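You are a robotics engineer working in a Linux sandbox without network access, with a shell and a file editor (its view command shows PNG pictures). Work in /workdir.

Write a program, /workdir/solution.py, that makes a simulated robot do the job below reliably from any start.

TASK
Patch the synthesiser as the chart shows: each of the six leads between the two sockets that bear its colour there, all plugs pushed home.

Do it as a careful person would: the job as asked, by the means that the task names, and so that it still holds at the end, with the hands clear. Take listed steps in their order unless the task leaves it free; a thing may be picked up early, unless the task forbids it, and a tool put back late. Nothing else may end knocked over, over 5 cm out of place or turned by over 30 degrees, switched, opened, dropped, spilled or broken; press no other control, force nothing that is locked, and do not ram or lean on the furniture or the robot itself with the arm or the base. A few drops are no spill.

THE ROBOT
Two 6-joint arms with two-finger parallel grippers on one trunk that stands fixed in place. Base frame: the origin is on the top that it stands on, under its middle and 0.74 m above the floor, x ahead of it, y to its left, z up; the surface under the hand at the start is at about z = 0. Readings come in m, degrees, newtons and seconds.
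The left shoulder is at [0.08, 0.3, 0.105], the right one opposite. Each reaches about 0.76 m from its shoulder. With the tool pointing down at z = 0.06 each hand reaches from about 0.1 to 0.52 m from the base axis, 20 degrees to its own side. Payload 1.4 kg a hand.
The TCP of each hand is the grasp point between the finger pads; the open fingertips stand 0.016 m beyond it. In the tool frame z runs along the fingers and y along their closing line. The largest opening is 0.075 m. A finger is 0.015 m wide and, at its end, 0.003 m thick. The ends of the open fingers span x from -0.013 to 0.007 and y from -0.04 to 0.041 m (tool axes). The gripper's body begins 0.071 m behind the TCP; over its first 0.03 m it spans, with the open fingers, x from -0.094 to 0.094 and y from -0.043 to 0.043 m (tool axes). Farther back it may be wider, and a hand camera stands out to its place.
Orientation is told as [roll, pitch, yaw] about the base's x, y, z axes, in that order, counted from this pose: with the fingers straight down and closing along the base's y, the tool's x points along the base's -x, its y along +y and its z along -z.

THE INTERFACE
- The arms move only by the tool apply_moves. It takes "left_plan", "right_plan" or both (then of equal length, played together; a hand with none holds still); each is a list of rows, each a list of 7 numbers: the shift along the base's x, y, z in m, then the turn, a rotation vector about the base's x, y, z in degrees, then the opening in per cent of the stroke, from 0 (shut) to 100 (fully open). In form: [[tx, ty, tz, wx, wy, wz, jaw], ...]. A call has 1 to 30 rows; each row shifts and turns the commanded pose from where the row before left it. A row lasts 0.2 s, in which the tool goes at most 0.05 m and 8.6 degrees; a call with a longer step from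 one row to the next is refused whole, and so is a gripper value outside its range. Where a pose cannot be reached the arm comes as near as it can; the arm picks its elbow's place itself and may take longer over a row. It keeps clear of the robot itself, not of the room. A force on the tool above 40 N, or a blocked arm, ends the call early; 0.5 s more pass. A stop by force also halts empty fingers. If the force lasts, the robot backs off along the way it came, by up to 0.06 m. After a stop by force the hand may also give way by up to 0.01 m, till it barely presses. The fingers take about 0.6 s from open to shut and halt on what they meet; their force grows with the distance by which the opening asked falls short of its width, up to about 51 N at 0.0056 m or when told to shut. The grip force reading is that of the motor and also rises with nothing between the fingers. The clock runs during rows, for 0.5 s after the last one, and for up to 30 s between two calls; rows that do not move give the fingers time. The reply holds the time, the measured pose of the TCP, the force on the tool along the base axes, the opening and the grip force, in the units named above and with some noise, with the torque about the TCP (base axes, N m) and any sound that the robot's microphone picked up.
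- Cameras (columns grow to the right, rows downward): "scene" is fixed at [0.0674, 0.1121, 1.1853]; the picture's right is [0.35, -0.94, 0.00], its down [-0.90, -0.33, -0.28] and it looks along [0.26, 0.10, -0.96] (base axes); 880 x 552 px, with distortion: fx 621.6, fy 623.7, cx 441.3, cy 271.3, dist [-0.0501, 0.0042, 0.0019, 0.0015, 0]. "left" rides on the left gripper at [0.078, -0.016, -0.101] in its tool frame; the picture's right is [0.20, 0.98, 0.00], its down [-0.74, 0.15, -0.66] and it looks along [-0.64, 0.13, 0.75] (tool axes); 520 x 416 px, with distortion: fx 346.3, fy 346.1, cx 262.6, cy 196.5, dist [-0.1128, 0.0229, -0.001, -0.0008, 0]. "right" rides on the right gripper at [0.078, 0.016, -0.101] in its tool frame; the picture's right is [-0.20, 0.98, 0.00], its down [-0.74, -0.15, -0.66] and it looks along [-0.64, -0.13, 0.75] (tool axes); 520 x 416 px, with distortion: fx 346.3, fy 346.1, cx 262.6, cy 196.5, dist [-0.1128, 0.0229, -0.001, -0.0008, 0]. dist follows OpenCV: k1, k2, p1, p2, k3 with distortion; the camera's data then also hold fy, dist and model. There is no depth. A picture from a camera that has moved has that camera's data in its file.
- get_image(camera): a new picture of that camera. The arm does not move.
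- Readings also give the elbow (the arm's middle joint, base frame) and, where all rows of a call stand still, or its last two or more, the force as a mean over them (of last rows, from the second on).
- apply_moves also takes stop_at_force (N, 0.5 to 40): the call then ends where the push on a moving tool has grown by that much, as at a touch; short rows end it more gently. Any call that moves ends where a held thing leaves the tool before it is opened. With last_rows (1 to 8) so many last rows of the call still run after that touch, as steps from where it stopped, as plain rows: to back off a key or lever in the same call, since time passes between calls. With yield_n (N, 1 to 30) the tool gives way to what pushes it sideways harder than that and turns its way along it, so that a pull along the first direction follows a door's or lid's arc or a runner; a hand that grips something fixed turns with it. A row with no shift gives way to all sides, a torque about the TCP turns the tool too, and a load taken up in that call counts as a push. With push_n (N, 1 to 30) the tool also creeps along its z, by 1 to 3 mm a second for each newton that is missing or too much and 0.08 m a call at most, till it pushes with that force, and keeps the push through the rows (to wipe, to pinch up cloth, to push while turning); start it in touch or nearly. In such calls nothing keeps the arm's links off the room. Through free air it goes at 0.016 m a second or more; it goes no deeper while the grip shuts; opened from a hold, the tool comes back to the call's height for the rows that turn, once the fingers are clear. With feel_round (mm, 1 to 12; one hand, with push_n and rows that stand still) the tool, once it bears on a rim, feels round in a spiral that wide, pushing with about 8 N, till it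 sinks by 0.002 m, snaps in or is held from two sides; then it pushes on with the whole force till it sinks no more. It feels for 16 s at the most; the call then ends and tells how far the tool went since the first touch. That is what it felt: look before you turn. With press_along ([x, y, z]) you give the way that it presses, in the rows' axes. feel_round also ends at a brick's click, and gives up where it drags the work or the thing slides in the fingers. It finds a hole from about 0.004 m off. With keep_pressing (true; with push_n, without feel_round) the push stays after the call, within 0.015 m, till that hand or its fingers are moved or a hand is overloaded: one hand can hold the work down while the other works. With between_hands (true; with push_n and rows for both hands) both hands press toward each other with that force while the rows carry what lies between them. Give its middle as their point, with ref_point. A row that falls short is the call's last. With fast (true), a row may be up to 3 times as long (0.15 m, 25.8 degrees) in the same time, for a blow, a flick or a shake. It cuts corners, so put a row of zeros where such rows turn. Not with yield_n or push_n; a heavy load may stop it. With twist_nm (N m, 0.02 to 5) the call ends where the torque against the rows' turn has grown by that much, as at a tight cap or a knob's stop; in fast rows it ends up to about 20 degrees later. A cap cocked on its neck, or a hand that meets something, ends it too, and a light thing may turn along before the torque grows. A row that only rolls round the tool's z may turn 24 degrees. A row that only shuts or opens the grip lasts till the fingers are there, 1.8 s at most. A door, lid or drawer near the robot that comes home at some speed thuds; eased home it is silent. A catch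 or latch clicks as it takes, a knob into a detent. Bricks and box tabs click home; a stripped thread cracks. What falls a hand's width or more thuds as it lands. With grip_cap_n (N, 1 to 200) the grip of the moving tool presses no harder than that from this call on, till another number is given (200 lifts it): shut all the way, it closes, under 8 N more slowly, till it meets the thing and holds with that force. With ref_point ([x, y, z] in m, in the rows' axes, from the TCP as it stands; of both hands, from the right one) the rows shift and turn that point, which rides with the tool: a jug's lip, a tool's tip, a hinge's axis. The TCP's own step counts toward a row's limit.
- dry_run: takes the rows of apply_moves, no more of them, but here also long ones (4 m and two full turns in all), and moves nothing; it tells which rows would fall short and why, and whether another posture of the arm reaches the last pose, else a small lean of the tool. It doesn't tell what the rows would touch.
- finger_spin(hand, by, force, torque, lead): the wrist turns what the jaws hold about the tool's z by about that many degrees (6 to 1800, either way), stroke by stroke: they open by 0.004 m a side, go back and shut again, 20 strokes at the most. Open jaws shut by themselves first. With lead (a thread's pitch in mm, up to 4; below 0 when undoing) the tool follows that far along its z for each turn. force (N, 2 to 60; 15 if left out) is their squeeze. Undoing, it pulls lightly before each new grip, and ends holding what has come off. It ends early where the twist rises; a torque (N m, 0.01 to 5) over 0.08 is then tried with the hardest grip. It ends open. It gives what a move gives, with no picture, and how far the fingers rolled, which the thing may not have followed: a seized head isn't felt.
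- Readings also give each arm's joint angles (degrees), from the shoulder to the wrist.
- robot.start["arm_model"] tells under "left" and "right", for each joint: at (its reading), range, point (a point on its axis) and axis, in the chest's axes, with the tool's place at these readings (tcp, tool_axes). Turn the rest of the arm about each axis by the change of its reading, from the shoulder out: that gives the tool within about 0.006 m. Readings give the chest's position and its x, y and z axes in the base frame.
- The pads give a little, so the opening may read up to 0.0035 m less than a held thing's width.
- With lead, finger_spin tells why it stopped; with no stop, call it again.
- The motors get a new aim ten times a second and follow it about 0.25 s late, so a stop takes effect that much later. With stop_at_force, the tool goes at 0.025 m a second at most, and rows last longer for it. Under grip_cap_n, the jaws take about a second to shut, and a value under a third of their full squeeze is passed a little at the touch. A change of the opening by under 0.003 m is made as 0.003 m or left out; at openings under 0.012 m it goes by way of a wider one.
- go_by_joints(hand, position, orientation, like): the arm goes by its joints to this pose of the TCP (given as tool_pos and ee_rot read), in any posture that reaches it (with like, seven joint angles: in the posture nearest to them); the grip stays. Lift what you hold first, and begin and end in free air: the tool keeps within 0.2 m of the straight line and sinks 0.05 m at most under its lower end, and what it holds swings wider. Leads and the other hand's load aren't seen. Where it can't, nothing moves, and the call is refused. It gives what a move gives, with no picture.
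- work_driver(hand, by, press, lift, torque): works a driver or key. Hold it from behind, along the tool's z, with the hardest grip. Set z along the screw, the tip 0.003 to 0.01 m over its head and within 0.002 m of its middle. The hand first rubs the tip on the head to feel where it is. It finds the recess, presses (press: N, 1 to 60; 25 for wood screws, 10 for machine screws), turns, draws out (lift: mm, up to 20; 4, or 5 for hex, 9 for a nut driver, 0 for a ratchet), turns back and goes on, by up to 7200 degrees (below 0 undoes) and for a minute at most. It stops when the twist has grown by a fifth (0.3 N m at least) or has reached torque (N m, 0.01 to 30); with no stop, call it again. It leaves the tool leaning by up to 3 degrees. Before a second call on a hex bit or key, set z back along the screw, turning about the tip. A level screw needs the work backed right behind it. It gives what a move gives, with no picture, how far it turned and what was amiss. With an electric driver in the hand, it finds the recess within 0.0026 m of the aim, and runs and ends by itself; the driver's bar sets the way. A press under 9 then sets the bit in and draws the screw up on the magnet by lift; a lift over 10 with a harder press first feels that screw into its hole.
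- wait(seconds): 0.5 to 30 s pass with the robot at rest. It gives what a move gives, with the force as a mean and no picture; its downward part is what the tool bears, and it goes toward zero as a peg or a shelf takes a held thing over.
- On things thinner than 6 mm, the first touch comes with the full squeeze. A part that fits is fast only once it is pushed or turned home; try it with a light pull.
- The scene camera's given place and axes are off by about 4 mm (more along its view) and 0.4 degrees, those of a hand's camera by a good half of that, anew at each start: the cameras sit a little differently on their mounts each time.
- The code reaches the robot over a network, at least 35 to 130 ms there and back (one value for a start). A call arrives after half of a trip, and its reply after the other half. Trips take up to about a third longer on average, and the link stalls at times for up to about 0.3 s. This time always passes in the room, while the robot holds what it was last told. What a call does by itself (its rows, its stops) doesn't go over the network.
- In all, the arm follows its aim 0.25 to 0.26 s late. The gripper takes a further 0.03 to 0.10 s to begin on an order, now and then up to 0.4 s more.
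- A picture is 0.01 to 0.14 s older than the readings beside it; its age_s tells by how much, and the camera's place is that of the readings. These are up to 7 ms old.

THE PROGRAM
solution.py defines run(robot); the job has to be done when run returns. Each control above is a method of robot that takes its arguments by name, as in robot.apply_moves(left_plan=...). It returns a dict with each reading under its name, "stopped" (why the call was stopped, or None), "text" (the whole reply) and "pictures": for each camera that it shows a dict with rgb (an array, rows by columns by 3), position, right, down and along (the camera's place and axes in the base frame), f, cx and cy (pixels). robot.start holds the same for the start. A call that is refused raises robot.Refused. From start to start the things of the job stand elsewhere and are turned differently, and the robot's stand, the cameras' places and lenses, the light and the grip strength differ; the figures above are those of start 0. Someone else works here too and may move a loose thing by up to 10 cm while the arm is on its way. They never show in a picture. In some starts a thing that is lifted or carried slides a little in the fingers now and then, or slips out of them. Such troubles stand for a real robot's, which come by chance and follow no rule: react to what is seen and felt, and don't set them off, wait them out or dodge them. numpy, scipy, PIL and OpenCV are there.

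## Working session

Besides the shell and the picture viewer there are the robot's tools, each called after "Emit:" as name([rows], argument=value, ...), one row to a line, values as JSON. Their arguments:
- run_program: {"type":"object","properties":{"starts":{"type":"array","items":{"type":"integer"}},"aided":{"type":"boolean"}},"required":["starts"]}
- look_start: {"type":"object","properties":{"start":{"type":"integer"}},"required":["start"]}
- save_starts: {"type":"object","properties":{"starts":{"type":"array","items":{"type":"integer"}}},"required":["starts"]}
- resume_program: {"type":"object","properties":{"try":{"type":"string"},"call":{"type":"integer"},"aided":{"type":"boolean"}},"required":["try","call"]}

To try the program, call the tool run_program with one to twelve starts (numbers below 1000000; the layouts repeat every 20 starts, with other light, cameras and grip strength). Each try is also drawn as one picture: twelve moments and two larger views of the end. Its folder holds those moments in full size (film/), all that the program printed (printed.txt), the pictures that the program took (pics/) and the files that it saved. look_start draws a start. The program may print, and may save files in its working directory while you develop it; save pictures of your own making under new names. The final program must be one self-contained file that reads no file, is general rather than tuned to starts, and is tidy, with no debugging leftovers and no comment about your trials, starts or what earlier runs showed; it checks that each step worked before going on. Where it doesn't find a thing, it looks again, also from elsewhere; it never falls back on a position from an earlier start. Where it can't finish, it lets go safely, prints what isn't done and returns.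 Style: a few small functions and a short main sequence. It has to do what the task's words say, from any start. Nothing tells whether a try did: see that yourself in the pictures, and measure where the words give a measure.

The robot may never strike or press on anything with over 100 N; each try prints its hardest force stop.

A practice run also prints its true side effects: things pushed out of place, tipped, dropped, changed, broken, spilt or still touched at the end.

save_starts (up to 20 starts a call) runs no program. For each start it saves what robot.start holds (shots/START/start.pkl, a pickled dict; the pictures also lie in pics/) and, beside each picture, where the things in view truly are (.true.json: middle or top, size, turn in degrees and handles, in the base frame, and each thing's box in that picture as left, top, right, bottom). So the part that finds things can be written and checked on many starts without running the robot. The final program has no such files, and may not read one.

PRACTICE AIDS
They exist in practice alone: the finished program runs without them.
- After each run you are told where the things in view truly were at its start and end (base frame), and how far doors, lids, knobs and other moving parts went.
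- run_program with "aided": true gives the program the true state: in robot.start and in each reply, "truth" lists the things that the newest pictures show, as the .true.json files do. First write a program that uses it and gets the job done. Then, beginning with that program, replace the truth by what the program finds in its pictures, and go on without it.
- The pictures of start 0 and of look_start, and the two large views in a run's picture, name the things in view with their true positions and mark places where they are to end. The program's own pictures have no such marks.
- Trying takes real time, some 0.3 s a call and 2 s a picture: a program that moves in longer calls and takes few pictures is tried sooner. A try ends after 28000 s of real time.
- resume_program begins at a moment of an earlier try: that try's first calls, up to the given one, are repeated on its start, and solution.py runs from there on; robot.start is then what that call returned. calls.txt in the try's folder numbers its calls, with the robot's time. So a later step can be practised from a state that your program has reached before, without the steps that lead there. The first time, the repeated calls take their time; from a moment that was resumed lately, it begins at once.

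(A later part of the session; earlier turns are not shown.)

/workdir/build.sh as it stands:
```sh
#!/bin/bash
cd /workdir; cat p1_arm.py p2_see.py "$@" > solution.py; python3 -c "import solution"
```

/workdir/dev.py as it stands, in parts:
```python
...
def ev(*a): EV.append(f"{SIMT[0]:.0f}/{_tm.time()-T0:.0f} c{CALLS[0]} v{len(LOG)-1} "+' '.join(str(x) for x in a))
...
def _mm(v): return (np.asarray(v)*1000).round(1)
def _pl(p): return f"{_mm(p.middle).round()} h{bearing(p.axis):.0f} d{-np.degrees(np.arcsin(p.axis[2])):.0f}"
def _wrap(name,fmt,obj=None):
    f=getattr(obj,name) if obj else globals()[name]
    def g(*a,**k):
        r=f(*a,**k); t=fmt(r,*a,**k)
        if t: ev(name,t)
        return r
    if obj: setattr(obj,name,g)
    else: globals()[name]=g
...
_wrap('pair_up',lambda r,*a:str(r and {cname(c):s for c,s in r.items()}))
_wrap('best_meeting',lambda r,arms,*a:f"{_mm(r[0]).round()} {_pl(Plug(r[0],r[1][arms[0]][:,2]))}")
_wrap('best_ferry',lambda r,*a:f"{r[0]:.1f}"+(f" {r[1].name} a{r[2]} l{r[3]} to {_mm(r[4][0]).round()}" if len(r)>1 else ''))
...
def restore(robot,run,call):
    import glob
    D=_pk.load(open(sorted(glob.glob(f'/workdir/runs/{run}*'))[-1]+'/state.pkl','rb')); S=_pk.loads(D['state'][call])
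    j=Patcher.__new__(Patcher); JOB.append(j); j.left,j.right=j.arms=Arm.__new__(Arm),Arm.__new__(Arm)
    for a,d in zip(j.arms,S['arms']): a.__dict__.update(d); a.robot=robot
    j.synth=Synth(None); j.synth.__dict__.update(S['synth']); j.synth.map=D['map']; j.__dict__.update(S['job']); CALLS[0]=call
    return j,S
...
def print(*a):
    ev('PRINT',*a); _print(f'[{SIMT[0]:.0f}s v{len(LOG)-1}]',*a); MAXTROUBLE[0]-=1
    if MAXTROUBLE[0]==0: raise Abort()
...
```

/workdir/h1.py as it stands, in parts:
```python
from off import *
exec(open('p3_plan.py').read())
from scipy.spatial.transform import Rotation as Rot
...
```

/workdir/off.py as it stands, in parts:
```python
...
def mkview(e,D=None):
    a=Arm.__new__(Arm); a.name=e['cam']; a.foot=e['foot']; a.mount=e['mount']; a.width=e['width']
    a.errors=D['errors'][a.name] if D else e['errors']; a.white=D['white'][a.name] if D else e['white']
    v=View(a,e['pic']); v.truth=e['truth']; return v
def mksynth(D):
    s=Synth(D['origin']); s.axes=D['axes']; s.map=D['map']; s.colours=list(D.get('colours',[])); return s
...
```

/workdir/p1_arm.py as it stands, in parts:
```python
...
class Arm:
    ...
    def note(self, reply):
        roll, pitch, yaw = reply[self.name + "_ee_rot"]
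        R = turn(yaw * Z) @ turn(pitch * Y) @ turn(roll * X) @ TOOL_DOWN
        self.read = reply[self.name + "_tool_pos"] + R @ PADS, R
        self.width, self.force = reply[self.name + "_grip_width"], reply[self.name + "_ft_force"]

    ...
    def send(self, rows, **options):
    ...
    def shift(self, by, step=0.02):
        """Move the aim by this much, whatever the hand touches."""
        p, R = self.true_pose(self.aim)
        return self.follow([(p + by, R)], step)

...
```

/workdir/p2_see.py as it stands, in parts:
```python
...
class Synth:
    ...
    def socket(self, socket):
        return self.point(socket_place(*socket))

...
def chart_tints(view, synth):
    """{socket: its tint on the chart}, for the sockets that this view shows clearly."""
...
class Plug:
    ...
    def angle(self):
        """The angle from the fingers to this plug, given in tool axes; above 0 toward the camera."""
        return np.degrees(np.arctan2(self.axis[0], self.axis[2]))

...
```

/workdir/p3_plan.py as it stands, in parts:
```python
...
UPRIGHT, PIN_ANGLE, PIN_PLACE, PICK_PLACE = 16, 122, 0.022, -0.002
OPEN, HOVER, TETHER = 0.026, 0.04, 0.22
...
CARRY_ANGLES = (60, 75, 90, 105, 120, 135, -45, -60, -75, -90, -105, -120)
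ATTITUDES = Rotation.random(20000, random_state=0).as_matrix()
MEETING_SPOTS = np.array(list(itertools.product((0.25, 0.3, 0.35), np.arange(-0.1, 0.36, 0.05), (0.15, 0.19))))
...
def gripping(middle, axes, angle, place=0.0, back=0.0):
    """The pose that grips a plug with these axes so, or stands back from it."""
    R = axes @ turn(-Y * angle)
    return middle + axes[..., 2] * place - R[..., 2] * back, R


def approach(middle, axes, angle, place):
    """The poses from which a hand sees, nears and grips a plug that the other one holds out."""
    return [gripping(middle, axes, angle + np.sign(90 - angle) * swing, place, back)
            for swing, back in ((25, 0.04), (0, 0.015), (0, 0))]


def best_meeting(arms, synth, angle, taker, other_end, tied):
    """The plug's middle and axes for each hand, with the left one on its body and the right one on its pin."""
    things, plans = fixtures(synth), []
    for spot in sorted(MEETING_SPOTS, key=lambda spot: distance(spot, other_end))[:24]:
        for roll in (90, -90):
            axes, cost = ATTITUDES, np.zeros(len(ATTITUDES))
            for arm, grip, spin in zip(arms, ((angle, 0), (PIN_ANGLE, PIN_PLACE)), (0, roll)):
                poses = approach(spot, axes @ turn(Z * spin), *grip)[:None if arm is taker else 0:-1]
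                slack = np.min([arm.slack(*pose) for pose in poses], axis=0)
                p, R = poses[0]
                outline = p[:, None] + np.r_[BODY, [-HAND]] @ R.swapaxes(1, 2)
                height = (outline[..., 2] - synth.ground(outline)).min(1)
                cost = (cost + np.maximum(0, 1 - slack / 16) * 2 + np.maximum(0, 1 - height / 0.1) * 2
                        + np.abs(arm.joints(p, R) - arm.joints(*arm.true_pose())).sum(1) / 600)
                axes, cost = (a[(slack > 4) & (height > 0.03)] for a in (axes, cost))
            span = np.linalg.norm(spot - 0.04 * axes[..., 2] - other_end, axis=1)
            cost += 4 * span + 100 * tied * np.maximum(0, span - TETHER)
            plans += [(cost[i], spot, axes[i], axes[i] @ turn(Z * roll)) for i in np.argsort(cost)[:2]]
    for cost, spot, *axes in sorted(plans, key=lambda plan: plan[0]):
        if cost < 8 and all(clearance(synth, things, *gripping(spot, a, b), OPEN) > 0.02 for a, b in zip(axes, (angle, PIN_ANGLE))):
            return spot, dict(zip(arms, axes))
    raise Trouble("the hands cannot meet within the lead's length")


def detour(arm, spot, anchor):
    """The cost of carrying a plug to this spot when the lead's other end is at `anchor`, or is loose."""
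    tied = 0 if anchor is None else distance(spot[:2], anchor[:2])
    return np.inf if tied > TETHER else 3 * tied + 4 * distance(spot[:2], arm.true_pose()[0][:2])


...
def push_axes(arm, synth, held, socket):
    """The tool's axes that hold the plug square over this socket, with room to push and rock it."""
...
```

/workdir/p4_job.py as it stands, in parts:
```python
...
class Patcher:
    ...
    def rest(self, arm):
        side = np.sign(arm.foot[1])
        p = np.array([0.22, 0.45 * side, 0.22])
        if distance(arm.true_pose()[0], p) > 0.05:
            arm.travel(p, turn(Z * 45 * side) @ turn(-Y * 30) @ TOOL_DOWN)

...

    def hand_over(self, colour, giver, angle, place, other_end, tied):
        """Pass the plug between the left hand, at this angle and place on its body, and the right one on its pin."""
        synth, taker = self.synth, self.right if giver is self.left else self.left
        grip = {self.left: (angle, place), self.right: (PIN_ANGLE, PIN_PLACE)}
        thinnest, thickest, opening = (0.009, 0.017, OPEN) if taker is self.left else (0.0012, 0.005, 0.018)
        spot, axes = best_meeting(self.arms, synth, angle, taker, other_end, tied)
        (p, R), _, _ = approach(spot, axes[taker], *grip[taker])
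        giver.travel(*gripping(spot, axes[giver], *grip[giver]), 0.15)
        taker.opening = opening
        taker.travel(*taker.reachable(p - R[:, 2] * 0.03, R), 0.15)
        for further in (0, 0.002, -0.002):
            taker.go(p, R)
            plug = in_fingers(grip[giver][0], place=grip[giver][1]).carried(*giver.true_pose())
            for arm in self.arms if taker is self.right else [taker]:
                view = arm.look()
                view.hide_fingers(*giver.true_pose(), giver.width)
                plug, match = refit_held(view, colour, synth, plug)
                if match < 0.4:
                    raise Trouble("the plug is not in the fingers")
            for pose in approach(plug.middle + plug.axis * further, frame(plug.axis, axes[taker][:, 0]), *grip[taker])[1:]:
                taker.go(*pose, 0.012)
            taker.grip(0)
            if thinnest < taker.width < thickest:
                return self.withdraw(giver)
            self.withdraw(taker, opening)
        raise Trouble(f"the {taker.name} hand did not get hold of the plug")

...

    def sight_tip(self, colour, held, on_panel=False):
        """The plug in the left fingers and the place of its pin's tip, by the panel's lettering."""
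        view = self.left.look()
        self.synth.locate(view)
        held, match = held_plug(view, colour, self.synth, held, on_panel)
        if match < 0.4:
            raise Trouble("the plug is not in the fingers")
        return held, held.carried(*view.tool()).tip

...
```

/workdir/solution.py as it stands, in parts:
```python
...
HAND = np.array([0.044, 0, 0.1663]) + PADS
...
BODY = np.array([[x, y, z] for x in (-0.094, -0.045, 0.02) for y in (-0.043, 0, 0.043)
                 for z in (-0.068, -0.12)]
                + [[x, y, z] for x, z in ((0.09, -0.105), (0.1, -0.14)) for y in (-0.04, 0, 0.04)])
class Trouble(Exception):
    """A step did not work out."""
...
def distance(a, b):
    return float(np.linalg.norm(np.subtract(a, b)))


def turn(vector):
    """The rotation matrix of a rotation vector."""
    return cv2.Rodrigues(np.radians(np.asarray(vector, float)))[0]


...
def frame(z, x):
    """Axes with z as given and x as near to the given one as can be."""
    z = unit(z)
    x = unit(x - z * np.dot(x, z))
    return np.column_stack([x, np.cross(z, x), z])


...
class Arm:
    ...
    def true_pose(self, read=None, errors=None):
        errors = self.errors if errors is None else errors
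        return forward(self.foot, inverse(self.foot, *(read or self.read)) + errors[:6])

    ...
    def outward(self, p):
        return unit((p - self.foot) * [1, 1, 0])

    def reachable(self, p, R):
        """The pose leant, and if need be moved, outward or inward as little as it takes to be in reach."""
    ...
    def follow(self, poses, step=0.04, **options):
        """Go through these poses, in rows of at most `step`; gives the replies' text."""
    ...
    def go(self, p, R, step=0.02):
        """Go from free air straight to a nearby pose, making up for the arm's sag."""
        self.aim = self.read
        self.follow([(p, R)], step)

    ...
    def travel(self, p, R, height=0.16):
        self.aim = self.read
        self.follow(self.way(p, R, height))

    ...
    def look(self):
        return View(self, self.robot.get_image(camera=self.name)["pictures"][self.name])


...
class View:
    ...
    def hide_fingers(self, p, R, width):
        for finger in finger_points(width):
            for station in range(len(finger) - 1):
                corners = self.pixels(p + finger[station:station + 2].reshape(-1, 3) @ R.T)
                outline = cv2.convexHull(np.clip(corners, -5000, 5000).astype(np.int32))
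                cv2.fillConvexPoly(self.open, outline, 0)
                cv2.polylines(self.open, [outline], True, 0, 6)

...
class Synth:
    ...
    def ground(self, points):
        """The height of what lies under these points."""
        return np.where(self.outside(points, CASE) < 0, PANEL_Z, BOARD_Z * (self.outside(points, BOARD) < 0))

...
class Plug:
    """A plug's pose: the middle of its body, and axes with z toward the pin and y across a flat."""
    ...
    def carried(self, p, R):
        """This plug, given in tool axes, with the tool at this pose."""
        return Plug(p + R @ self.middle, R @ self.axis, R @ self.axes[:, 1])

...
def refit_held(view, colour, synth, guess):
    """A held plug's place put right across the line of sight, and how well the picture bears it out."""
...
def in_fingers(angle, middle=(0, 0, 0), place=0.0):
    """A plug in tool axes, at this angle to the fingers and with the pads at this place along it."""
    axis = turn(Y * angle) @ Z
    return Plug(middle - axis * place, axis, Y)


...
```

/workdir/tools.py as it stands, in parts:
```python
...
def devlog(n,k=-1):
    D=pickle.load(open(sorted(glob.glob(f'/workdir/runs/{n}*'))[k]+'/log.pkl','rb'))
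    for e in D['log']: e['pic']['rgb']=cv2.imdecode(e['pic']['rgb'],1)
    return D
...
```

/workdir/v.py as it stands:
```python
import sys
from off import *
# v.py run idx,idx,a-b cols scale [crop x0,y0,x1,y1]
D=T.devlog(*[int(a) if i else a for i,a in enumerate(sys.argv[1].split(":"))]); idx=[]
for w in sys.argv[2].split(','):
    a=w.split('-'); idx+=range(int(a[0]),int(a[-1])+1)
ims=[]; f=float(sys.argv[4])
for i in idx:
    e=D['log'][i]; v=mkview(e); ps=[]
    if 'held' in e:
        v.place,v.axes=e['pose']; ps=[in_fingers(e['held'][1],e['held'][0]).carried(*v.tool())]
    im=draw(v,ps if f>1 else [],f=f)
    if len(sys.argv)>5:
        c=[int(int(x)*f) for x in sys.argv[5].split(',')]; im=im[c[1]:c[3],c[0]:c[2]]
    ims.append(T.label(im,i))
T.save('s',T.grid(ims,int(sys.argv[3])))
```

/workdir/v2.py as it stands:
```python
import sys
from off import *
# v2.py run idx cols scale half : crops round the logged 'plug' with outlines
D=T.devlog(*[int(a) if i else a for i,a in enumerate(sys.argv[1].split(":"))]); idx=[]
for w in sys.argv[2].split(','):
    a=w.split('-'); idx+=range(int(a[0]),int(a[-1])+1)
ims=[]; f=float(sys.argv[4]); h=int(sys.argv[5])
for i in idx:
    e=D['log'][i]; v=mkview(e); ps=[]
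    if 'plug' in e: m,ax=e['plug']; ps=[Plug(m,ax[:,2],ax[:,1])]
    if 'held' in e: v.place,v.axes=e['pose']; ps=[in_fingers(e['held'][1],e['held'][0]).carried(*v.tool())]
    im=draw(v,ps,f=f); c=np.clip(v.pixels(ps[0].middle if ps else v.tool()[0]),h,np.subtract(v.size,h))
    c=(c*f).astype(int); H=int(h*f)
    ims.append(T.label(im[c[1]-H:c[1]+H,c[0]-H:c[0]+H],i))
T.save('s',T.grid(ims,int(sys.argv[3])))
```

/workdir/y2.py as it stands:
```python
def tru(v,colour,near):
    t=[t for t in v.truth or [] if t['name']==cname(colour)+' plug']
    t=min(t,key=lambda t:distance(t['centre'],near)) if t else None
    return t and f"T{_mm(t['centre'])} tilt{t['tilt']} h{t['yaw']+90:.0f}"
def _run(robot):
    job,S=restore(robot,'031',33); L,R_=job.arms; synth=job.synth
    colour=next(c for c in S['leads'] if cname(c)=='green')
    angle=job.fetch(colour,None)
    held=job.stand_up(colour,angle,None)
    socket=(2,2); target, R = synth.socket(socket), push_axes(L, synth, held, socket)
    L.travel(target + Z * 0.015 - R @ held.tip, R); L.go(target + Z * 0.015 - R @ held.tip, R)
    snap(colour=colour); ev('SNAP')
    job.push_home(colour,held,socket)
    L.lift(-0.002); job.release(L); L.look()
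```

View /workdir/runs/032_start3/film.png

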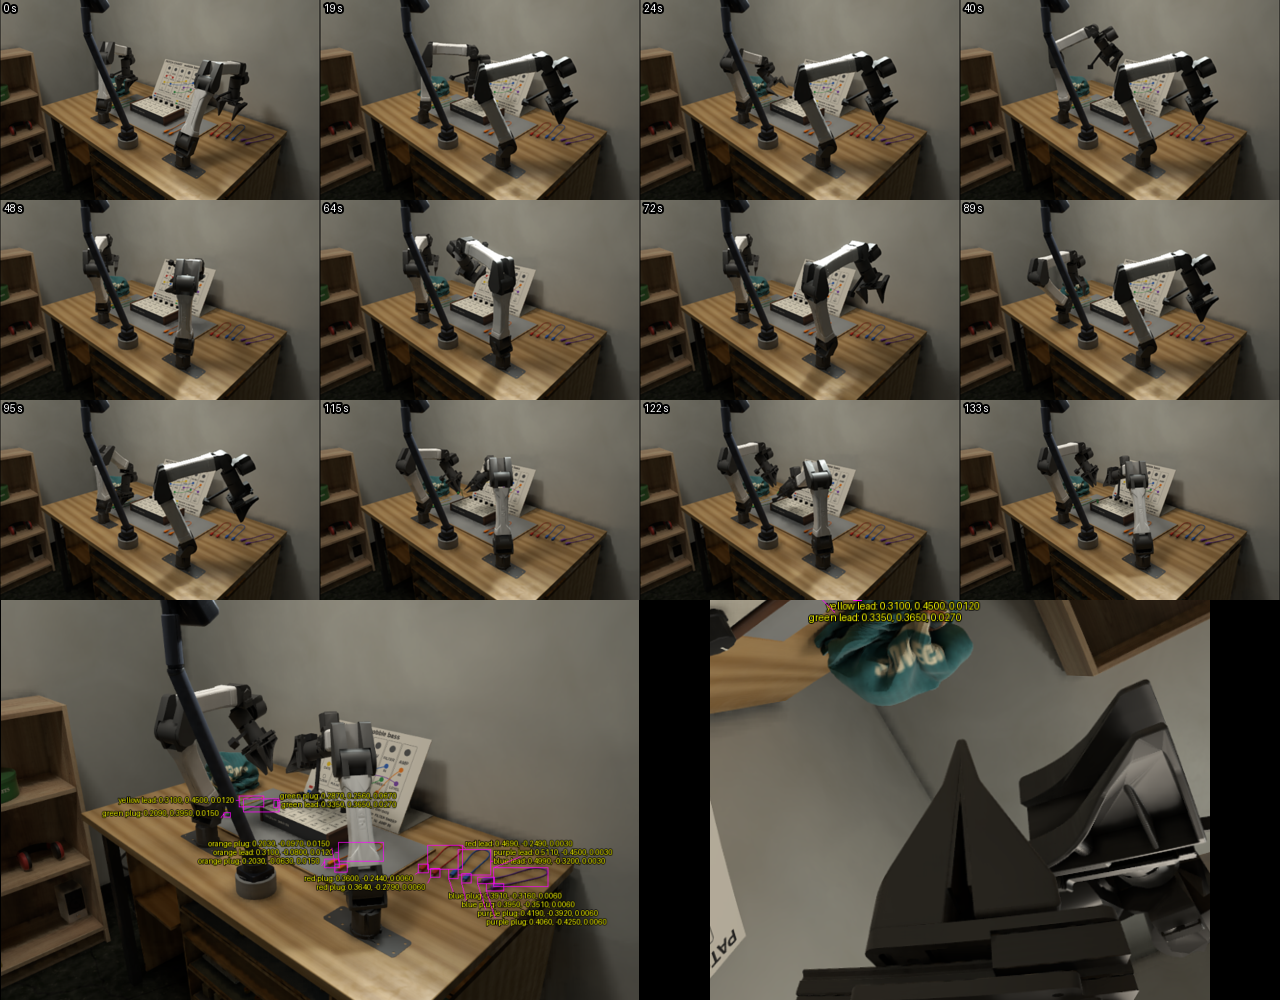

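```bash
cd /workdir && python3 - <<'E'
s=open('p3_plan.py').read()
a=s.index('def best_meeting'); b=s.index('def detour')
s=s[:a]+'''def meeting(arms, synth, spot, angle, other_end):
    """The best way for the hands to share a plug at this spot: its cost and the plug's axes for each of them."""
    axes = np.concatenate([np.stack([ATTITUDES, ATTITUDES @ turn(Z * roll)], 1) for roll in (90, -90)])
    grips, cost = ((angle, 0), (PIN_ANGLE, PIN_PLACE)), np.zeros(len(axes))
    for i, grip in enumerate(grips):
        fingers = axes[:, i] @ turn(-Y * grip[0])[:, 2]
        likely = (fingers[:, 2] < 0.2) & (fingers @ arms[i].outward(spot) > 0.15)
        axes, cost = axes[likely], cost[likely]
    for i, (arm, grip) in enumerate(zip(arms, grips)):
        slack = np.min([arm.slack(*pose) for pose in approach(spot, axes[:, i], *grip)[::2]], axis=0)
        axes, cost = axes[slack > 4], (cost + 2 * np.maximum(0, 1 - slack / 16))[slack > 4]
    for i, grip in enumerate(grips):
        p, R = gripping(spot, axes[:, i], *grip)
        outline = p[:, None] + np.r_[BODY, [-HAND]] @ R.swapaxes(1, 2)
        height = (outline[..., 2] - synth.ground(outline)).min(1)
        cost += 2 * np.maximum(0, 1 - height / 0.1) + 100 * np.maximum(0, 0.05 - height)
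    span = np.linalg.norm(spot - 0.04 * axes[:, 0, :, 2] - other_end, axis=1)
    cost += 4 * span + 40 * np.maximum(0, span - TETHER)
    return (cost.min(), dict(zip(arms, axes[cost.argmin()]))) if len(cost) else (np.inf, None)


def best_meetings(arms, synth, angle, other_end):
    """Where the left hand gives a plug held at this angle to the right one and takes it back upright, and how."""
    plans = []
    for spot in sorted(MEETING_SPOTS, key=lambda spot: distance(spot, other_end))[:24]:
        costs, ways = zip(*(meeting(arms, synth, spot, a, other_end) for a in (angle, UPRIGHT)))
        plans.append((sum(costs), spot, *ways))
    cost, *plan = min(plans, key=lambda plan: plan[0])
    if cost == np.inf:
        raise Trouble("the hands cannot meet")
    return plan


'''+s[b:]
s=s.replace("Rotation.random(20000","Rotation.random(12000")
open('p3_plan.py','w').write(s)

s=open('p4_job.py').read()
a=s.index('    def hand_over('); b=s.index('    def sight_tip(')
s=s[:a]+'''    def hand_over(self, colour, giver, taker, spot, axes, grip):
        """Pass the plug at this spot; `axes` and `grip` tell for each hand how it is held."""
        thinnest, thickest, opening = (0.009, 0.017, OPEN) if taker is self.left else (0.0012, 0.005, 0.018)
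        p, R = approach(spot, axes[taker], *grip[taker])[0]
        moves = [(giver, gripping(spot, axes[giver], *grip[giver])), (taker, taker.reachable(p - R[:, 2] * 0.04, R))]
        taker.opening = opening
        for arm, pose in sorted(moves, key=lambda move: move[0] is self.right):
            arm.travel(*pose, 0.15)
        for further in (0, 0.002, -0.002):
            taker.go(p, R)
            plug = in_fingers(grip[giver][0], place=grip[giver][1]).carried(*giver.true_pose())
            for arm in self.arms if taker is self.right else [taker]:
                view = arm.look()
                view.hide_fingers(*giver.true_pose(), giver.width)
                plug, match = refit_held(view, colour, self.synth, plug)
                if match < 0.4:
                    raise Trouble("the plug is not in the fingers")
            for pose in approach(plug.middle + plug.axis * further, frame(plug.axis, axes[taker][:, 0]), *grip[taker])[1:]:
                taker.go(*pose, 0.012)
            taker.grip(0)
            if thinnest < taker.width < thickest:
                return self.withdraw(giver)
            self.withdraw(taker, opening)
        raise Trouble(f"the {taker.name} hand did not get hold of the plug")

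    def withdraw(self, arm, opening=0.02):
        arm.grip(opening)
        p, R = arm.true_pose()
        arm.aim = arm.read
        arm.follow([arm.reachable(p - R[:, 2] * back, R) for back in (0.04, 0.08)], 0.02)

    def stand_up(self, colour, angle, anchor):
        """Take the plug anew, nearly in line with the left fingers, while the right hand holds its pin."""
        left, right, pin = *self.arms, (PIN_ANGLE, PIN_PLACE)
        other_end = self.last_seen[colour] if anchor is None else anchor + Z * 0.04
        spot, there, back = best_meetings(self.arms, self.synth, angle, other_end)
        self.hand_over(colour, left, right, spot, there, {left: (angle, PICK_PLACE), right: pin})
        self.hand_over(colour, right, left, spot, back, {left: (UPRIGHT, 0), right: pin})
        self.rest(right)
        return in_fingers(UPRIGHT)

'''+s[b:]
open('p4_job.py','w').write(s)
s=open('dev.py').read()
s=s.replace("""_wrap('best_meeting',lambda r,arms,*a:f"{_mm(r[0]).round()} {_pl(Plug(r[0],r[1][arms[0]][:,2]))}")""","""_wrap('best_meetings',lambda r,arms,*a:f"{_pl(Plug(r[0],r[1][arms[0]][:,2]))} {_pl(Plug(r[0],r[2][arms[0]][:,2]))[-9:]}")""")
open('dev.py','w').write(s)
E
./build.sh p3_plan.py p4_job.py dev.py y2.py; cat > h5.py <<'E'
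import time
from solution import *
import solution as so
j,S=restore(None,'031',33)
for a in (80,-55):
  for e in ([.2,.4,.015],[.41,.36,.1],[.35,0,.1],[.2,.6,.015],[.2,-.1,.015]):
    t=time.time(); r=best_meetings(j.arms,j.synth,a,np.array(e)); print(a,e,so.EV[-1][25:],[round(meeting(j.arms,j.synth,r[0],b,np.array(e))[0],1) for b in (a,16)],round(time.time()-t,1)); so.MAXTROUBLE[0]=9
E
python3 h5.py
```

```text
[0s v-1] 80 [0.2, 0.4, 0.015]  [250. 200. 150.] h-145 d-3 h-109 d38 [np.float64(1.7), np.float64(3.0)] 0.8
[0s v-1] 80 [0.41, 0.36, 0.1]  [350. 200. 190.] h-151 d10  h-90 d42 [np.float64(0.7), np.float64(1.7)] 0.8
[0s v-1] 80 [0.35, 0, 0.1]  [300.   0. 190.] h-158 d-2 h-123 d28 [np.float64(0.4), np.float64(0.5)] 0.9
[0s v-1] 80 [0.2, 0.6, 0.015]  [300. 350. 190.] h-156 d31  h-32 d10 [np.float64(6.6), np.float64(6.8)] 0.8
[0s v-1] 80 [0.2, -0.1, 0.015]  [250. -50. 190.] h172 d0 h-143 d23 [np.float64(0.8), np.float64(1.0)] 0.9
[0s v-1] -55 [0.2, 0.4, 0.015]  [350. 350. 190.] h-18 d-6 ] h-41 d2 [np.float64(0.8), np.float64(2.3)] 0.8
[0s v-1] -55 [0.41, 0.36, 0.1]  [350. 300. 190.] h-31 d-7 ] h-52 d5 [np.float64(0.5), np.float64(1.8)] 0.8
[0s v-1] -55 [0.35, 0, 0.1]  [350. -50. 190.] h-57 d-3 h-131 d21 [np.float64(0.4), np.float64(0.4)] 0.8
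[0s v-1] -55 [0.2, 0.6, 0.015]  [350. 350. 150.] h-31 d-7 ] h-45 d2 [np.float64(4.4), np.float64(6.5)] 0.7
[0s v-1] -55 [0.2, -0.1, 0.015]  [ 300. -100.  150.] h-60 d16  h-86 d40 [np.float64(0.7), np.float64(1.1)] 0.7
```

Emit:
resume_program(try="031_start3", call=33, aided=true)

```text
start 3: the program ran to its end; ended at 163 s after 55 calls; force stops 0; side effects: none; picture: runs/033_start3/film.png
truly, at the start (base frame, m): red lead middle [0.469, -0.249, 0.003]; red plug middle [0.36, -0.244, 0.006], turned 97.0 degrees; red plug middle [0.364, -0.279, 0.006], turned 97.0 degrees; yellow lead middle [0.31, 0.45, 0.012]; yellow plug middle [0.203, 0.467, 0.015], turned 90.0 degrees; yellow plug middle [0.203, 0.433, 0.015], turned 90.0 degrees; blue lead middle [0.499, -0.32, 0.003]; blue plug middle [0.391, -0.316, 0.006], turned 97.0 degrees; blue plug middle [0.395, -0.351, 0.006], turned 97.0 degrees; green lead middle [0.31, 0.38, 0.012]; green plug middle [0.203, 0.397, 0.015], turned 90.0 degrees; purple lead middle [0.511, -0.45, 0.003]; purple plug middle [0.419, -0.392, 0.006], turned 67.0 degrees; purple plug middle [0.406, -0.425, 0.006], turned 67.0 degrees; orange lead middle [0.31, -0.08, 0.012]; orange plug middle [0.203, -0.063, 0.015], turned 90.0 degrees
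truly, at the end (base frame, m): red lead middle [0.469, -0.249, 0.003]; red plug middle [0.36, -0.244, 0.006], turned 97.0 degrees; red plug middle [0.364, -0.279, 0.006], turned 97.0 degrees; yellow lead middle [0.31, 0.45, 0.012]; yellow plug middle [0.203, 0.433, 0.015], turned 90.0 degrees; blue lead middle [0.499, -0.32, 0.003]; blue plug middle [0.391, -0.316, 0.006], turned 97.0 degrees; blue plug middle [0.395, -0.351, 0.006], turned 97.0 degrees; green lead middle [0.331, 0.221, 0.082]; green plug middle [0.253, 0.336, 0.026], turned 22.0 degrees; green plug middle [0.281, 0.163, 0.072], turned 58.0 degrees; purple lead middle [0.511, -0.45, 0.003]; purple plug middle [0.419, -0.392, 0.006], turned 67.0 degrees; purple plug middle [0.406, -0.425, 0.006], turned 67.0 degrees; orange lead middle [0.31, -0.08, 0.012]; orange plug middle [0.203, -0.063, 0.015], turned 90.0 degrees
plugged 0 views 13 calls 88 real 120
```

```bash
cd /workdir && cat runs/033_start3/ev.txt | cut -c1-220 && python3 v2.py 033 3-12 5 2.4 70
```

```text
82/5 c35 v0 loose_plugs yellow [202. 468.  15.] h180 d1; [201. 432.  15.] h180 d1
82/6 c35 v0 loose_plugs green [200. 362.  16.] h-179 d5; [201. 398.  16.] h-180 d4
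89/11 c37 v1 fit_loose_plug [200. 363.  16.] h180 d-1 m0.90
94/14 c39 v2 refit_close [199. 362.  16.] h180 d-1 m0.93
97/16 c42 v2 grip left w0.0109
98/18 c43 v2 take left a80 l0 w0.0109
98/18 c43 v2 best_meetings [250. 200. 150.] h-145 d-3 h-109 d38
109/30 c47 v3 refit_held l d[-0.4 -0.8  0.5] m0.89
109/31 c48 v4 refit_held r d[ 1.9 -1.4 -2. ] m0.87
114/34 c51 v4 grip right w0.0019
122/44 c57 v5 refit_held l d[-2.3  0.5  0.7] m0.96
126/49 c60 v5 grip left w0.0109
139/70 c65 v5 SNAP
143/78 c68 v6 held_plug T1/58/z86 lean17 green [2.3 0.  0.9] a16 m0.91 tip(2, 2)[ 3.9 11.8 -0. ] tilt1 F10.6 PANEL
146/85 c71 v7 held_plug T1/58/z92 lean15 green [ 2.4 -0.1  0.9] a16 m0.92 tip(2, 2)[-1.2  1.1  6.5] tilt1 F2.0
147/89 c73 v8 held_plug T1/58/z90 lean15 green [ 2.4 -0.1  0.9] a16 m0.92 tip(2, 2)[-0.9 -0.2  4.6] tilt1 F1.8
151/94 c75 v8 rock 14 2.9: -0.3/10 False
151/95 c76 v9 held_plug T1/58/z86 lean16 green [2.1 0.  1.2] a16 m0.92 tip(2, 2)[-1.3  0.2  0. ] tilt1 F9.8 PANEL
153/101 c79 v10 held_plug T1/58/z91 lean15 green [2.2 0.  1.3] a16 m0.92 tip(2, 2)[-1.8  0.6  4.6] tilt1 F3.9
155/106 c81 v11 held_plug T1/58/z90 lean15 green [2.2 0.  1.3] a16 m0.91 tip(2, 2)[-1.   0.5  3.8] tilt1 F-0.7
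158/111 c83 v11 rock 14 4.2: -8.1/7 False
160/114 c84 v11   ! None ['heard: snap']
160/114 c84 v11 rock 19 -8.1: -14.8/16 True
```

View /workdir/tmp/s.png

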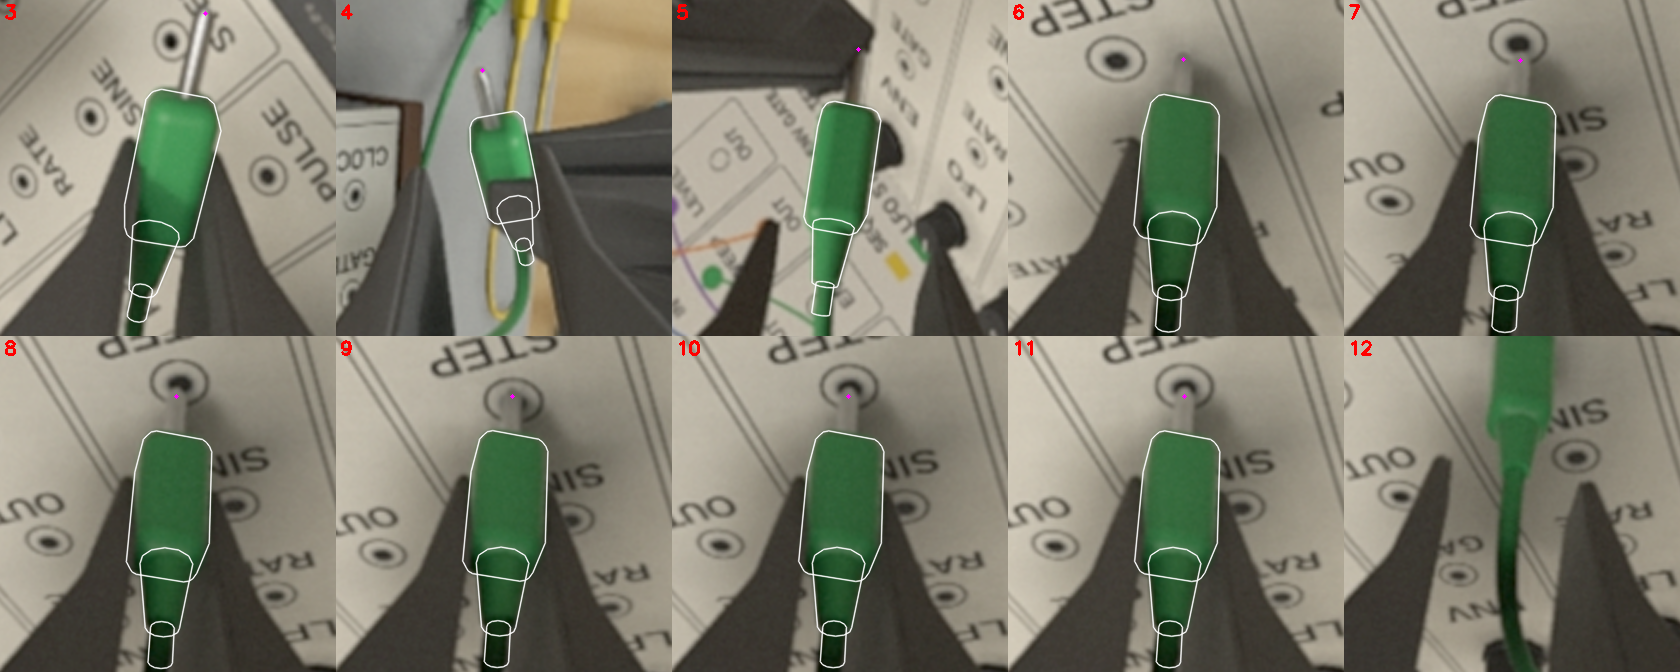

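```bash
cd /workdir
cat > y3.py <<'E'
def _run(robot):
    job,S=restore(robot,'033',65); L,R_=job.arms; synth=job.synth; colour=S['colour']
    held=in_fingers(16,(0.0022,0,0.0012)); socket=(2,2); target, R = synth.socket(socket), push_axes(L, synth, held, socket)
    for off in ((2,0),(0,3),(-3,0),(2,-2)):
        aim=target+np.r_[off,0]*0.001
        L.go(aim + Z * 0.005 - R @ held.tip, R)
        held,tip=job.sight_tip(colour,held); L.shift(aim+Z*0.002-tip)
        job.sight_tip(colour,held)
        t=L.send([np.zeros(6)],push_n=16,feel_round=4,press_along=[0,0,-1.0]); L.aim=L.read
        ev('TEXT',[l for l in t.split('\n') if not l.startswith(('left_','right_','chest','time'))],L.force)
        job.sight_tip(colour,held)
        L.follow([(L.true_pose()[0]+Z*0.03,R)],0.004)
E
./build.sh p3_plan.py p4_job.py dev.py y3.py
```

```text
(no output)
```

Emit:
resume_program(try="033_start3", call=65, aided=true)

```text
start 3: the program ran to its end; ended at 146 s after 5 calls; force stops 0; side effects: patch lead green b is still touched; patch lead green is still touched; picture: runs/034_start3/film.png
truly, at the start (base frame, m): red lead middle [0.469, -0.249, 0.003]; red plug middle [0.36, -0.244, 0.006], turned 97.0 degrees; red plug middle [0.364, -0.279, 0.006], turned 97.0 degrees; yellow lead middle [0.31, 0.45, 0.012]; yellow plug middle [0.203, 0.467, 0.015], turned 90.0 degrees; yellow plug middle [0.203, 0.433, 0.015], turned 90.0 degrees; blue lead middle [0.499, -0.32, 0.003]; blue plug middle [0.391, -0.316, 0.006], turned 97.0 degrees; blue plug middle [0.395, -0.351, 0.006], turned 97.0 degrees; green lead middle [0.31, 0.38, 0.012]; green plug middle [0.203, 0.397, 0.015], turned 90.0 degrees; purple lead middle [0.511, -0.45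, 0.003]; purple plug middle [0.419, -0.392, 0.006], turned 67.0 degrees; purple plug middle [0.406, -0.425, 0.006], turned 67.0 degrees; orange lead middle [0.31, -0.08, 0.012]; orange plug middle [0.203, -0.063, 0.015], turned 90.0 degrees
truly, at the end (base frame, m): red lead middle [0.469, -0.249, 0.003]; red plug middle [0.36, -0.244, 0.006], turned 97.0 degrees; red plug middle [0.364, -0.279, 0.006], turned 97.0 degrees; yellow lead middle [0.31, 0.45, 0.012]; yellow plug middle [0.203, 0.433, 0.015], turned 90.0 degrees; blue lead middle [0.499, -0.32, 0.003]; blue plug middle [0.391, -0.316, 0.006], turned 97.0 degrees; blue plug middle [0.395, -0.351, 0.006], turned 97.0 degrees; green lead middle [0.33, 0.218, 0.077]; green plug middle [0.254, 0.336, 0.026], turned 30.0 degrees; green plug middle [0.281, 0.163, 0.075], turned 59.0 degrees; purple lead middle [0.511, -0.45, 0.003]; purple plug middle [0.419, -0.392, 0.006], turned 67.0 degrees; purple plug middle [0.406, -0.425, 0.006], turned 67.0 degrees; orange lead middle [0.31, -0.08, 0.012]; orange plug middle [0.203, -0.063, 0.015], turned 90.0 degrees
.py", line 1352, in run
    try: _run(_Robot(robot))
         ~~~~^^^^^^^^^^^^^^^
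  File "solution.py", line 1369, in _run
    t=L.send([np.zeros(6)],push_n=16,feel_round=4,press_along=[0,0,-1.0]); L.aim=L.read
  File "solution.py", line 175, in send
    raise Trouble(f"the {self.name} arm stopped short: {reply['stopped']}")
<run_path>.Trouble: the left arm stopped short: stopped in row 1 (left hand): it sank and bears again, or is held from two sides; the commanded pose is now the measured one

plugged 0 views 2 calls 70 real 78
```

```bash
cd /workdir && cat runs/034_start3/ev.txt | grep -v '  !' | cut -c1-520
```

```text
140/66 c67 v0 held_plug T1/59/z93 lean16 green [2.8 0.  1.6] a16 m0.92 tip(2, 2)[0.4 2.  5.8] tilt0 F1.3
142/70 c69 v1 held_plug T1/59/z88 lean16 green [2.9 0.1 1.6] a16 m0.93 tip(2, 2)[3.5 0.1 1.3] tilt0 F1.0
```

```bash
cd /workdir && cat > y3.py <<'E'
def _run(robot):
    job,S=restore(robot,'033',65); L,R_=job.arms; synth=job.synth; colour=S['colour']
    held=in_fingers(16,(0.0022,0,0.0012)); socket=(2,2); target, R = synth.socket(socket), push_axes(L, synth, held, socket)
    for off in ((1,0),(0,3),(-3,0),(2,-2),(-2,-2),(0,0)):
        aim=target+np.r_[off,0]*0.001
        L.go(aim + Z * 0.005 - R @ held.tip, R)
        held,tip=job.sight_tip(colour,held); L.shift(aim+Z*0.002-tip)
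        job.sight_tip(colour,held)
        r=robot.apply_moves(left_plan=[[0]*7],push_n=22,feel_round=4,press_along=[0,0,-1.0]); L.note(r); L.aim=L.read
        ev('TEXT',[l[:150] for l in r['text'].split('\n') if not l.startswith(('left_','right_','chest','time','stopped'))],L.force)
        job.sight_tip(colour,held)
        L.follow([(L.true_pose()[0]+Z*0.035,R)],0.004)
E
./build.sh p3_plan.py p4_job.py dev.py y3.py
```

```text
(no output)
```

Emit:
resume_program(try="033_start3", call=65, aided=true)

```text
start 3: the program ran to its end; ended at 249 s after 42 calls; force stops 0; side effects: patch lead green b is still touched; patch lead green is still touched; picture: runs/035_start3/film.png
truly, at the start (base frame, m): red lead middle [0.469, -0.249, 0.003]; red plug middle [0.36, -0.244, 0.006], turned 97.0 degrees; red plug middle [0.364, -0.279, 0.006], turned 97.0 degrees; yellow lead middle [0.31, 0.45, 0.012]; yellow plug middle [0.203, 0.467, 0.015], turned 90.0 degrees; yellow plug middle [0.203, 0.433, 0.015], turned 90.0 degrees; blue lead middle [0.499, -0.32, 0.003]; blue plug middle [0.391, -0.316, 0.006], turned 97.0 degrees; blue plug middle [0.395, -0.351, 0.006], turned 97.0 degrees; green lead middle [0.31, 0.38, 0.012]; green plug middle [0.203, 0.397, 0.015], turned 90.0 degrees; purple lead middle [0.511, -0.45, 0.003]; purple plug middle [0.419, -0.392, 0.006], turned 67.0 degrees; purple plug middle [0.406, -0.425, 0.006], turned 67.0 degrees; orange lead middle [0.31, -0.08, 0.012]; orange plug middle [0.203, -0.063, 0.015], turned 90.0 degrees
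truly, at the end (base frame, m): red lead middle [0.469, -0.249, 0.003]; red plug middle [0.36, -0.244, 0.006], turned 97.0 degrees; red plug middle [0.364, -0.279, 0.006], turned 97.0 degrees; yellow lead middle [0.31, 0.45, 0.012]; yellow plug middle [0.203, 0.432, 0.015], turned 90.0 degrees; blue lead middle [0.499, -0.32, 0.003]; blue plug middle [0.391, -0.316, 0.006], turned 97.0 degrees; blue plug middle [0.395, -0.351, 0.006], turned 97.0 degrees; green lead middle [0.328, 0.215, 0.088]; green plug middle [0.254, 0.335, 0.026], turned 18.0 degrees; green plug middle [0.28, 0.164, 0.102], turned 58.0 degrees; purple lead middle [0.511, -0.45, 0.003]; purple plug middle [0.419, -0.392, 0.006], turned 67.0 degrees; purple plug middle [0.406, -0.425, 0.006], turned 67.0 degrees; orange lead middle [0.31, -0.08, 0.012]; orange plug middle [0.203, -0.063, 0.015], turned 90.0 degrees
plugged 0 views 18 calls 107 real 228
```

```bash
cd /workdir && cat runs/035_start3/ev.txt | cut -c1-330
```

```text
140/5 c67 v0 held_plug T0/59/z92 lean16 green [2.8 0.  1.6] a16 m0.92 tip(2, 2)[0.1 2.4 5.8] tilt0 F3.2
142/10 c69 v1 held_plug T1/59/z88 lean16 green [2.8 0.  1.6] a16 m0.93 tip(2, 2)[ 1.5 -0.2  0.7] tilt0 F1.1
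147/19 c70 v1   ! stopped in row 1 (left hand): it sank and bears again, or is held from two sides; the commanded pose is now the measured one ['the left tool went since the first touch: [-0.0004, 0.0001, -0.0092]', 'heard: snap', 'stopped in row 1 (left hand): it sank and bears again, or is held from two sides; the commanded po
147/19 c70 v1 TEXT ["left joints allow a turn about the tool's z of: [120.0, -130.0]", 'the left tool went since the first touch: [-0.0004, 0.0001, -0.0092]', 'heard: snap'] [-1.0, 0.1, 0.3]
147/21 c71 v2 held_plug T1/59/z72 lean17 green [3.1 0.  1.8] a16 m0.92 tip(2, 2)[  2.1  -0.8 -15. ] tilt1 F0.3
150/27 c72 v2   ! None ['heard: pop']
151/30 c74 v3 held_plug T1/59/z94 lean15 green [2.9 0.1 1.6] a16 m0.93 tip(2, 2)[-1.5  4.7  6.8] tilt0 F3.8
153/35 c76 v4 held_plug T1/59/z90 lean16 green [2.8 0.1 1.6] a16 m0.92 tip(2, 2)[-0.2  3.9  2.6] tilt0 F0.5
172/68 c77 v4   ! None ['the left tool went since the first touch: [0.0002, -0.0002, -0.0001]']
172/68 c77 v4 TEXT ["left joints allow a turn about the tool's z of: [120.0, -130.0]", 'the left tool went since the first touch: [0.0002, -0.0002, -0.0001]'] [-6.0, 4.6, 8.6]
172/70 c78 v5 held_plug T1/59/z86 lean16 green [2.9 0.1 1.6] a16 m0.92 tip(2, 2)[-0.3  3.5 -1. ] tilt0 F8.6
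176/79 c81 v6 held_plug T2/58/z93 lean15 green [3.  0.1 1.7] a16 m0.93 tip(2, 2)[-3.8  4.1  6.1] tilt1 F1.5
178/84 c83 v7 held_plug T1/58/z92 lean15 green [2.9 0.1 1.6] a16 m0.93 tip(2, 2)[-2.7 -0.8  4.6] tilt0 F2.3
196/116 c84 v7   ! None ['the left tool went since the first touch: [0.0001, -0.0003, -0.0001]']
196/116 c84 v7 TEXT ["left joints allow a turn about the tool's z of: [120.0, -130.0]", 'the left tool went since the first touch: [0.0001, -0.0003, -0.0001]'] [-2.6, 0.3, 10.3]
196/118 c85 v8 held_plug T1/57/z86 lean16 green [2.9 0.2 1.6] a16 m0.93 tip(2, 2)[-2.8 -1.  -1.2] tilt0 F10.3
200/126 c88 v9 held_plug T2/58/z94 lean15 green [2.9 0.2 1.7] a16 m0.93 tip(2, 2)[ 0.7 -1.   6.8] tilt1 F2.2
202/131 c90 v10 held_plug T1/58/z90 lean15 green [2.9 0.2 1.6] a16 m0.93 tip(2, 2)[ 2.3 -1.5  2.6] tilt0 F3.1
207/139 c91 v10   ! stopped in row 1 (left hand): it sank and bears again, or is held from two sides; the commanded pose is now the measured one ['the left tool went since the first touch: [-0.0006, 0.0004, -0.009]', 'heard: snap', 'stopped in row 1 (left hand): it sank and bears again, or is held from two sides; the commanded p
207/139 c91 v10 TEXT ["left joints allow a turn about the tool's z of: [120.0, -120.0]", 'the left tool went since the first touch: [-0.0006, 0.0004, -0.009]', 'heard: snap'] [0.3, 0.2, 0.8]
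207/141 c92 v11 held_plug T0/58/z72 lean17 green [3.2 0.1 1.8] a16 m0.92 tip(2, 2)[  2.2  -0.9 -15.2] tilt1 F0.8
210/146 c93 v11   ! None ['heard: pop']
211/149 c95 v12 held_plug T2/58/z95 lean15 green [2.9 0.1 1.6] a16 m0.93 tip(2, 2)[-2.3  1.2  7.8] tilt1 F4.1
213/154 c97 v13 held_plug T1/58/z91 lean16 green [2.9 0.2 1.7] a16 m0.92 tip(2, 2)[-1.8 -2.9  4.3] tilt0 F2.0
231/189 c98 v13   ! None ['the left tool went since the first touch: [0.0002, -0.0002, 0.0]']
231/189 c98 v13 TEXT ["left joints allow a turn about the tool's z of: [120.0, -120.0]", 'the left tool went since the first touch: [0.0002, -0.0002, 0.0]'] [-0.2, 0.8, 12.5]
231/191 c99 v14 held_plug T1/58/z86 lean16 green [2.9 0.2 1.7] a16 m0.93 tip(2, 2)[-1.7 -3.1 -1.1] tilt1 F12.5
236/200 c102 v15 held_plug T2/58/z92 lean15 green [3.  0.2 1.7] a16 m0.92 tip(2, 2)[-2.4  1.8  5.2] tilt1 F3.3
238/205 c104 v16 held_plug T2/58/z91 lean15 green [2.9 0.2 1.7] a16 m0.93 tip(2, 2)[0.1 0.6 4.4] tilt1 F0.5
245/219 c105 v16   ! stopped in row 1 (left hand): it sank and bears again, or is held from two sides; the commanded pose is now the measured one ['the left tool went since the first touch: [-0.0005, 0.0006, -0.0059]', 'heard: snap', 'stopped in row 1 (left hand): it sank and bears again, or is held from two sides; the commanded
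245/219 c105 v16 TEXT ["left joints allow a turn about the tool's z of: [120.0, -130.0]", 'the left tool went since the first touch: [-0.0005, 0.0006, -0.0059]', 'heard: snap'] [-0.1, 0.2, 1.3]
245/221 c106 v17 held_plug T0/58/z72 lean17 green [3.2 0.2 1.8] a16 m0.93 tip(2, 2)[  2.3  -1.  -15.2] tilt1 F1.3
249/228 c107 v17   ! None ['heard: pop']
```

```bash
cd /workdir
python3 v.py 030:0 9-12 4 0.8; cat > c1.py <<'E'
from off import *
D=T.devlog('030',0); s=mksynth(D)
for i in range(9,len(D['log'])):
    v=mkview(D['log'][i],D); t=chart_tints(v,s)
    print(i,D['log'][i]['tag'],' '.join(f"{k[0]}{k[1]}:{np.angle(c,deg=True):.0f}/{abs(c):.2f}" for k,c in t.items() if abs(c)>0.08))
print(D['white'])
E
python3 c1.py
```

```text
9 look_at<survey 
10 look_at<chart 10:32/0.44 11:80/0.38 20:32/0.47 21:-108/0.39 32:165/0.32 40:80/0.39 41:-63/0.27 50:-108/0.38 51:165/0.32
11 look_at<chart 10:33/0.31 11:80/0.30 20:32/0.47 21:-109/0.39 32:165/0.33 40:80/0.37 41:-63/0.27 50:-108/0.32
12 look_at<chart 10:32/0.35 11:80/0.32 20:32/0.47 21:-108/0.39 32:165/0.32 40:80/0.38 41:-63/0.27 50:-109/0.34 51:165/0.31
13 look_at<chart 10:32/0.47 11:80/0.39 20:32/0.48 21:-108/0.38 32:166/0.31 40:80/0.40 41:-64/0.27 50:-108/0.35
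14 look_at<chart 10:32/0.48 11:80/0.39 20:32/0.48 21:-108/0.39 32:165/0.32 40:80/0.40 41:-63/0.27 50:-108/0.39 51:166/0.32
15 look_at<chart 10:33/0.34 11:80/0.32 20:32/0.48 21:-108/0.39 32:165/0.33 40:80/0.38 41:-63/0.27 50:-108/0.35
16 look_at<chart 10:32/0.37 11:80/0.33 20:32/0.48 21:-108/0.39 32:166/0.32 40:80/0.39 41:-63/0.28 50:-108/0.35 51:165/0.30
17 look_at<chart 10:32/0.48 11:81/0.39 20:32/0.48 21:-108/0.39 32:165/0.32 40:80/0.39 41:-63/0.27 50:-108/0.34
{'left': array([1.0623, 1.0401, 0.8975], dtype=float32), 'right': array([1., 1., 1.])}
```

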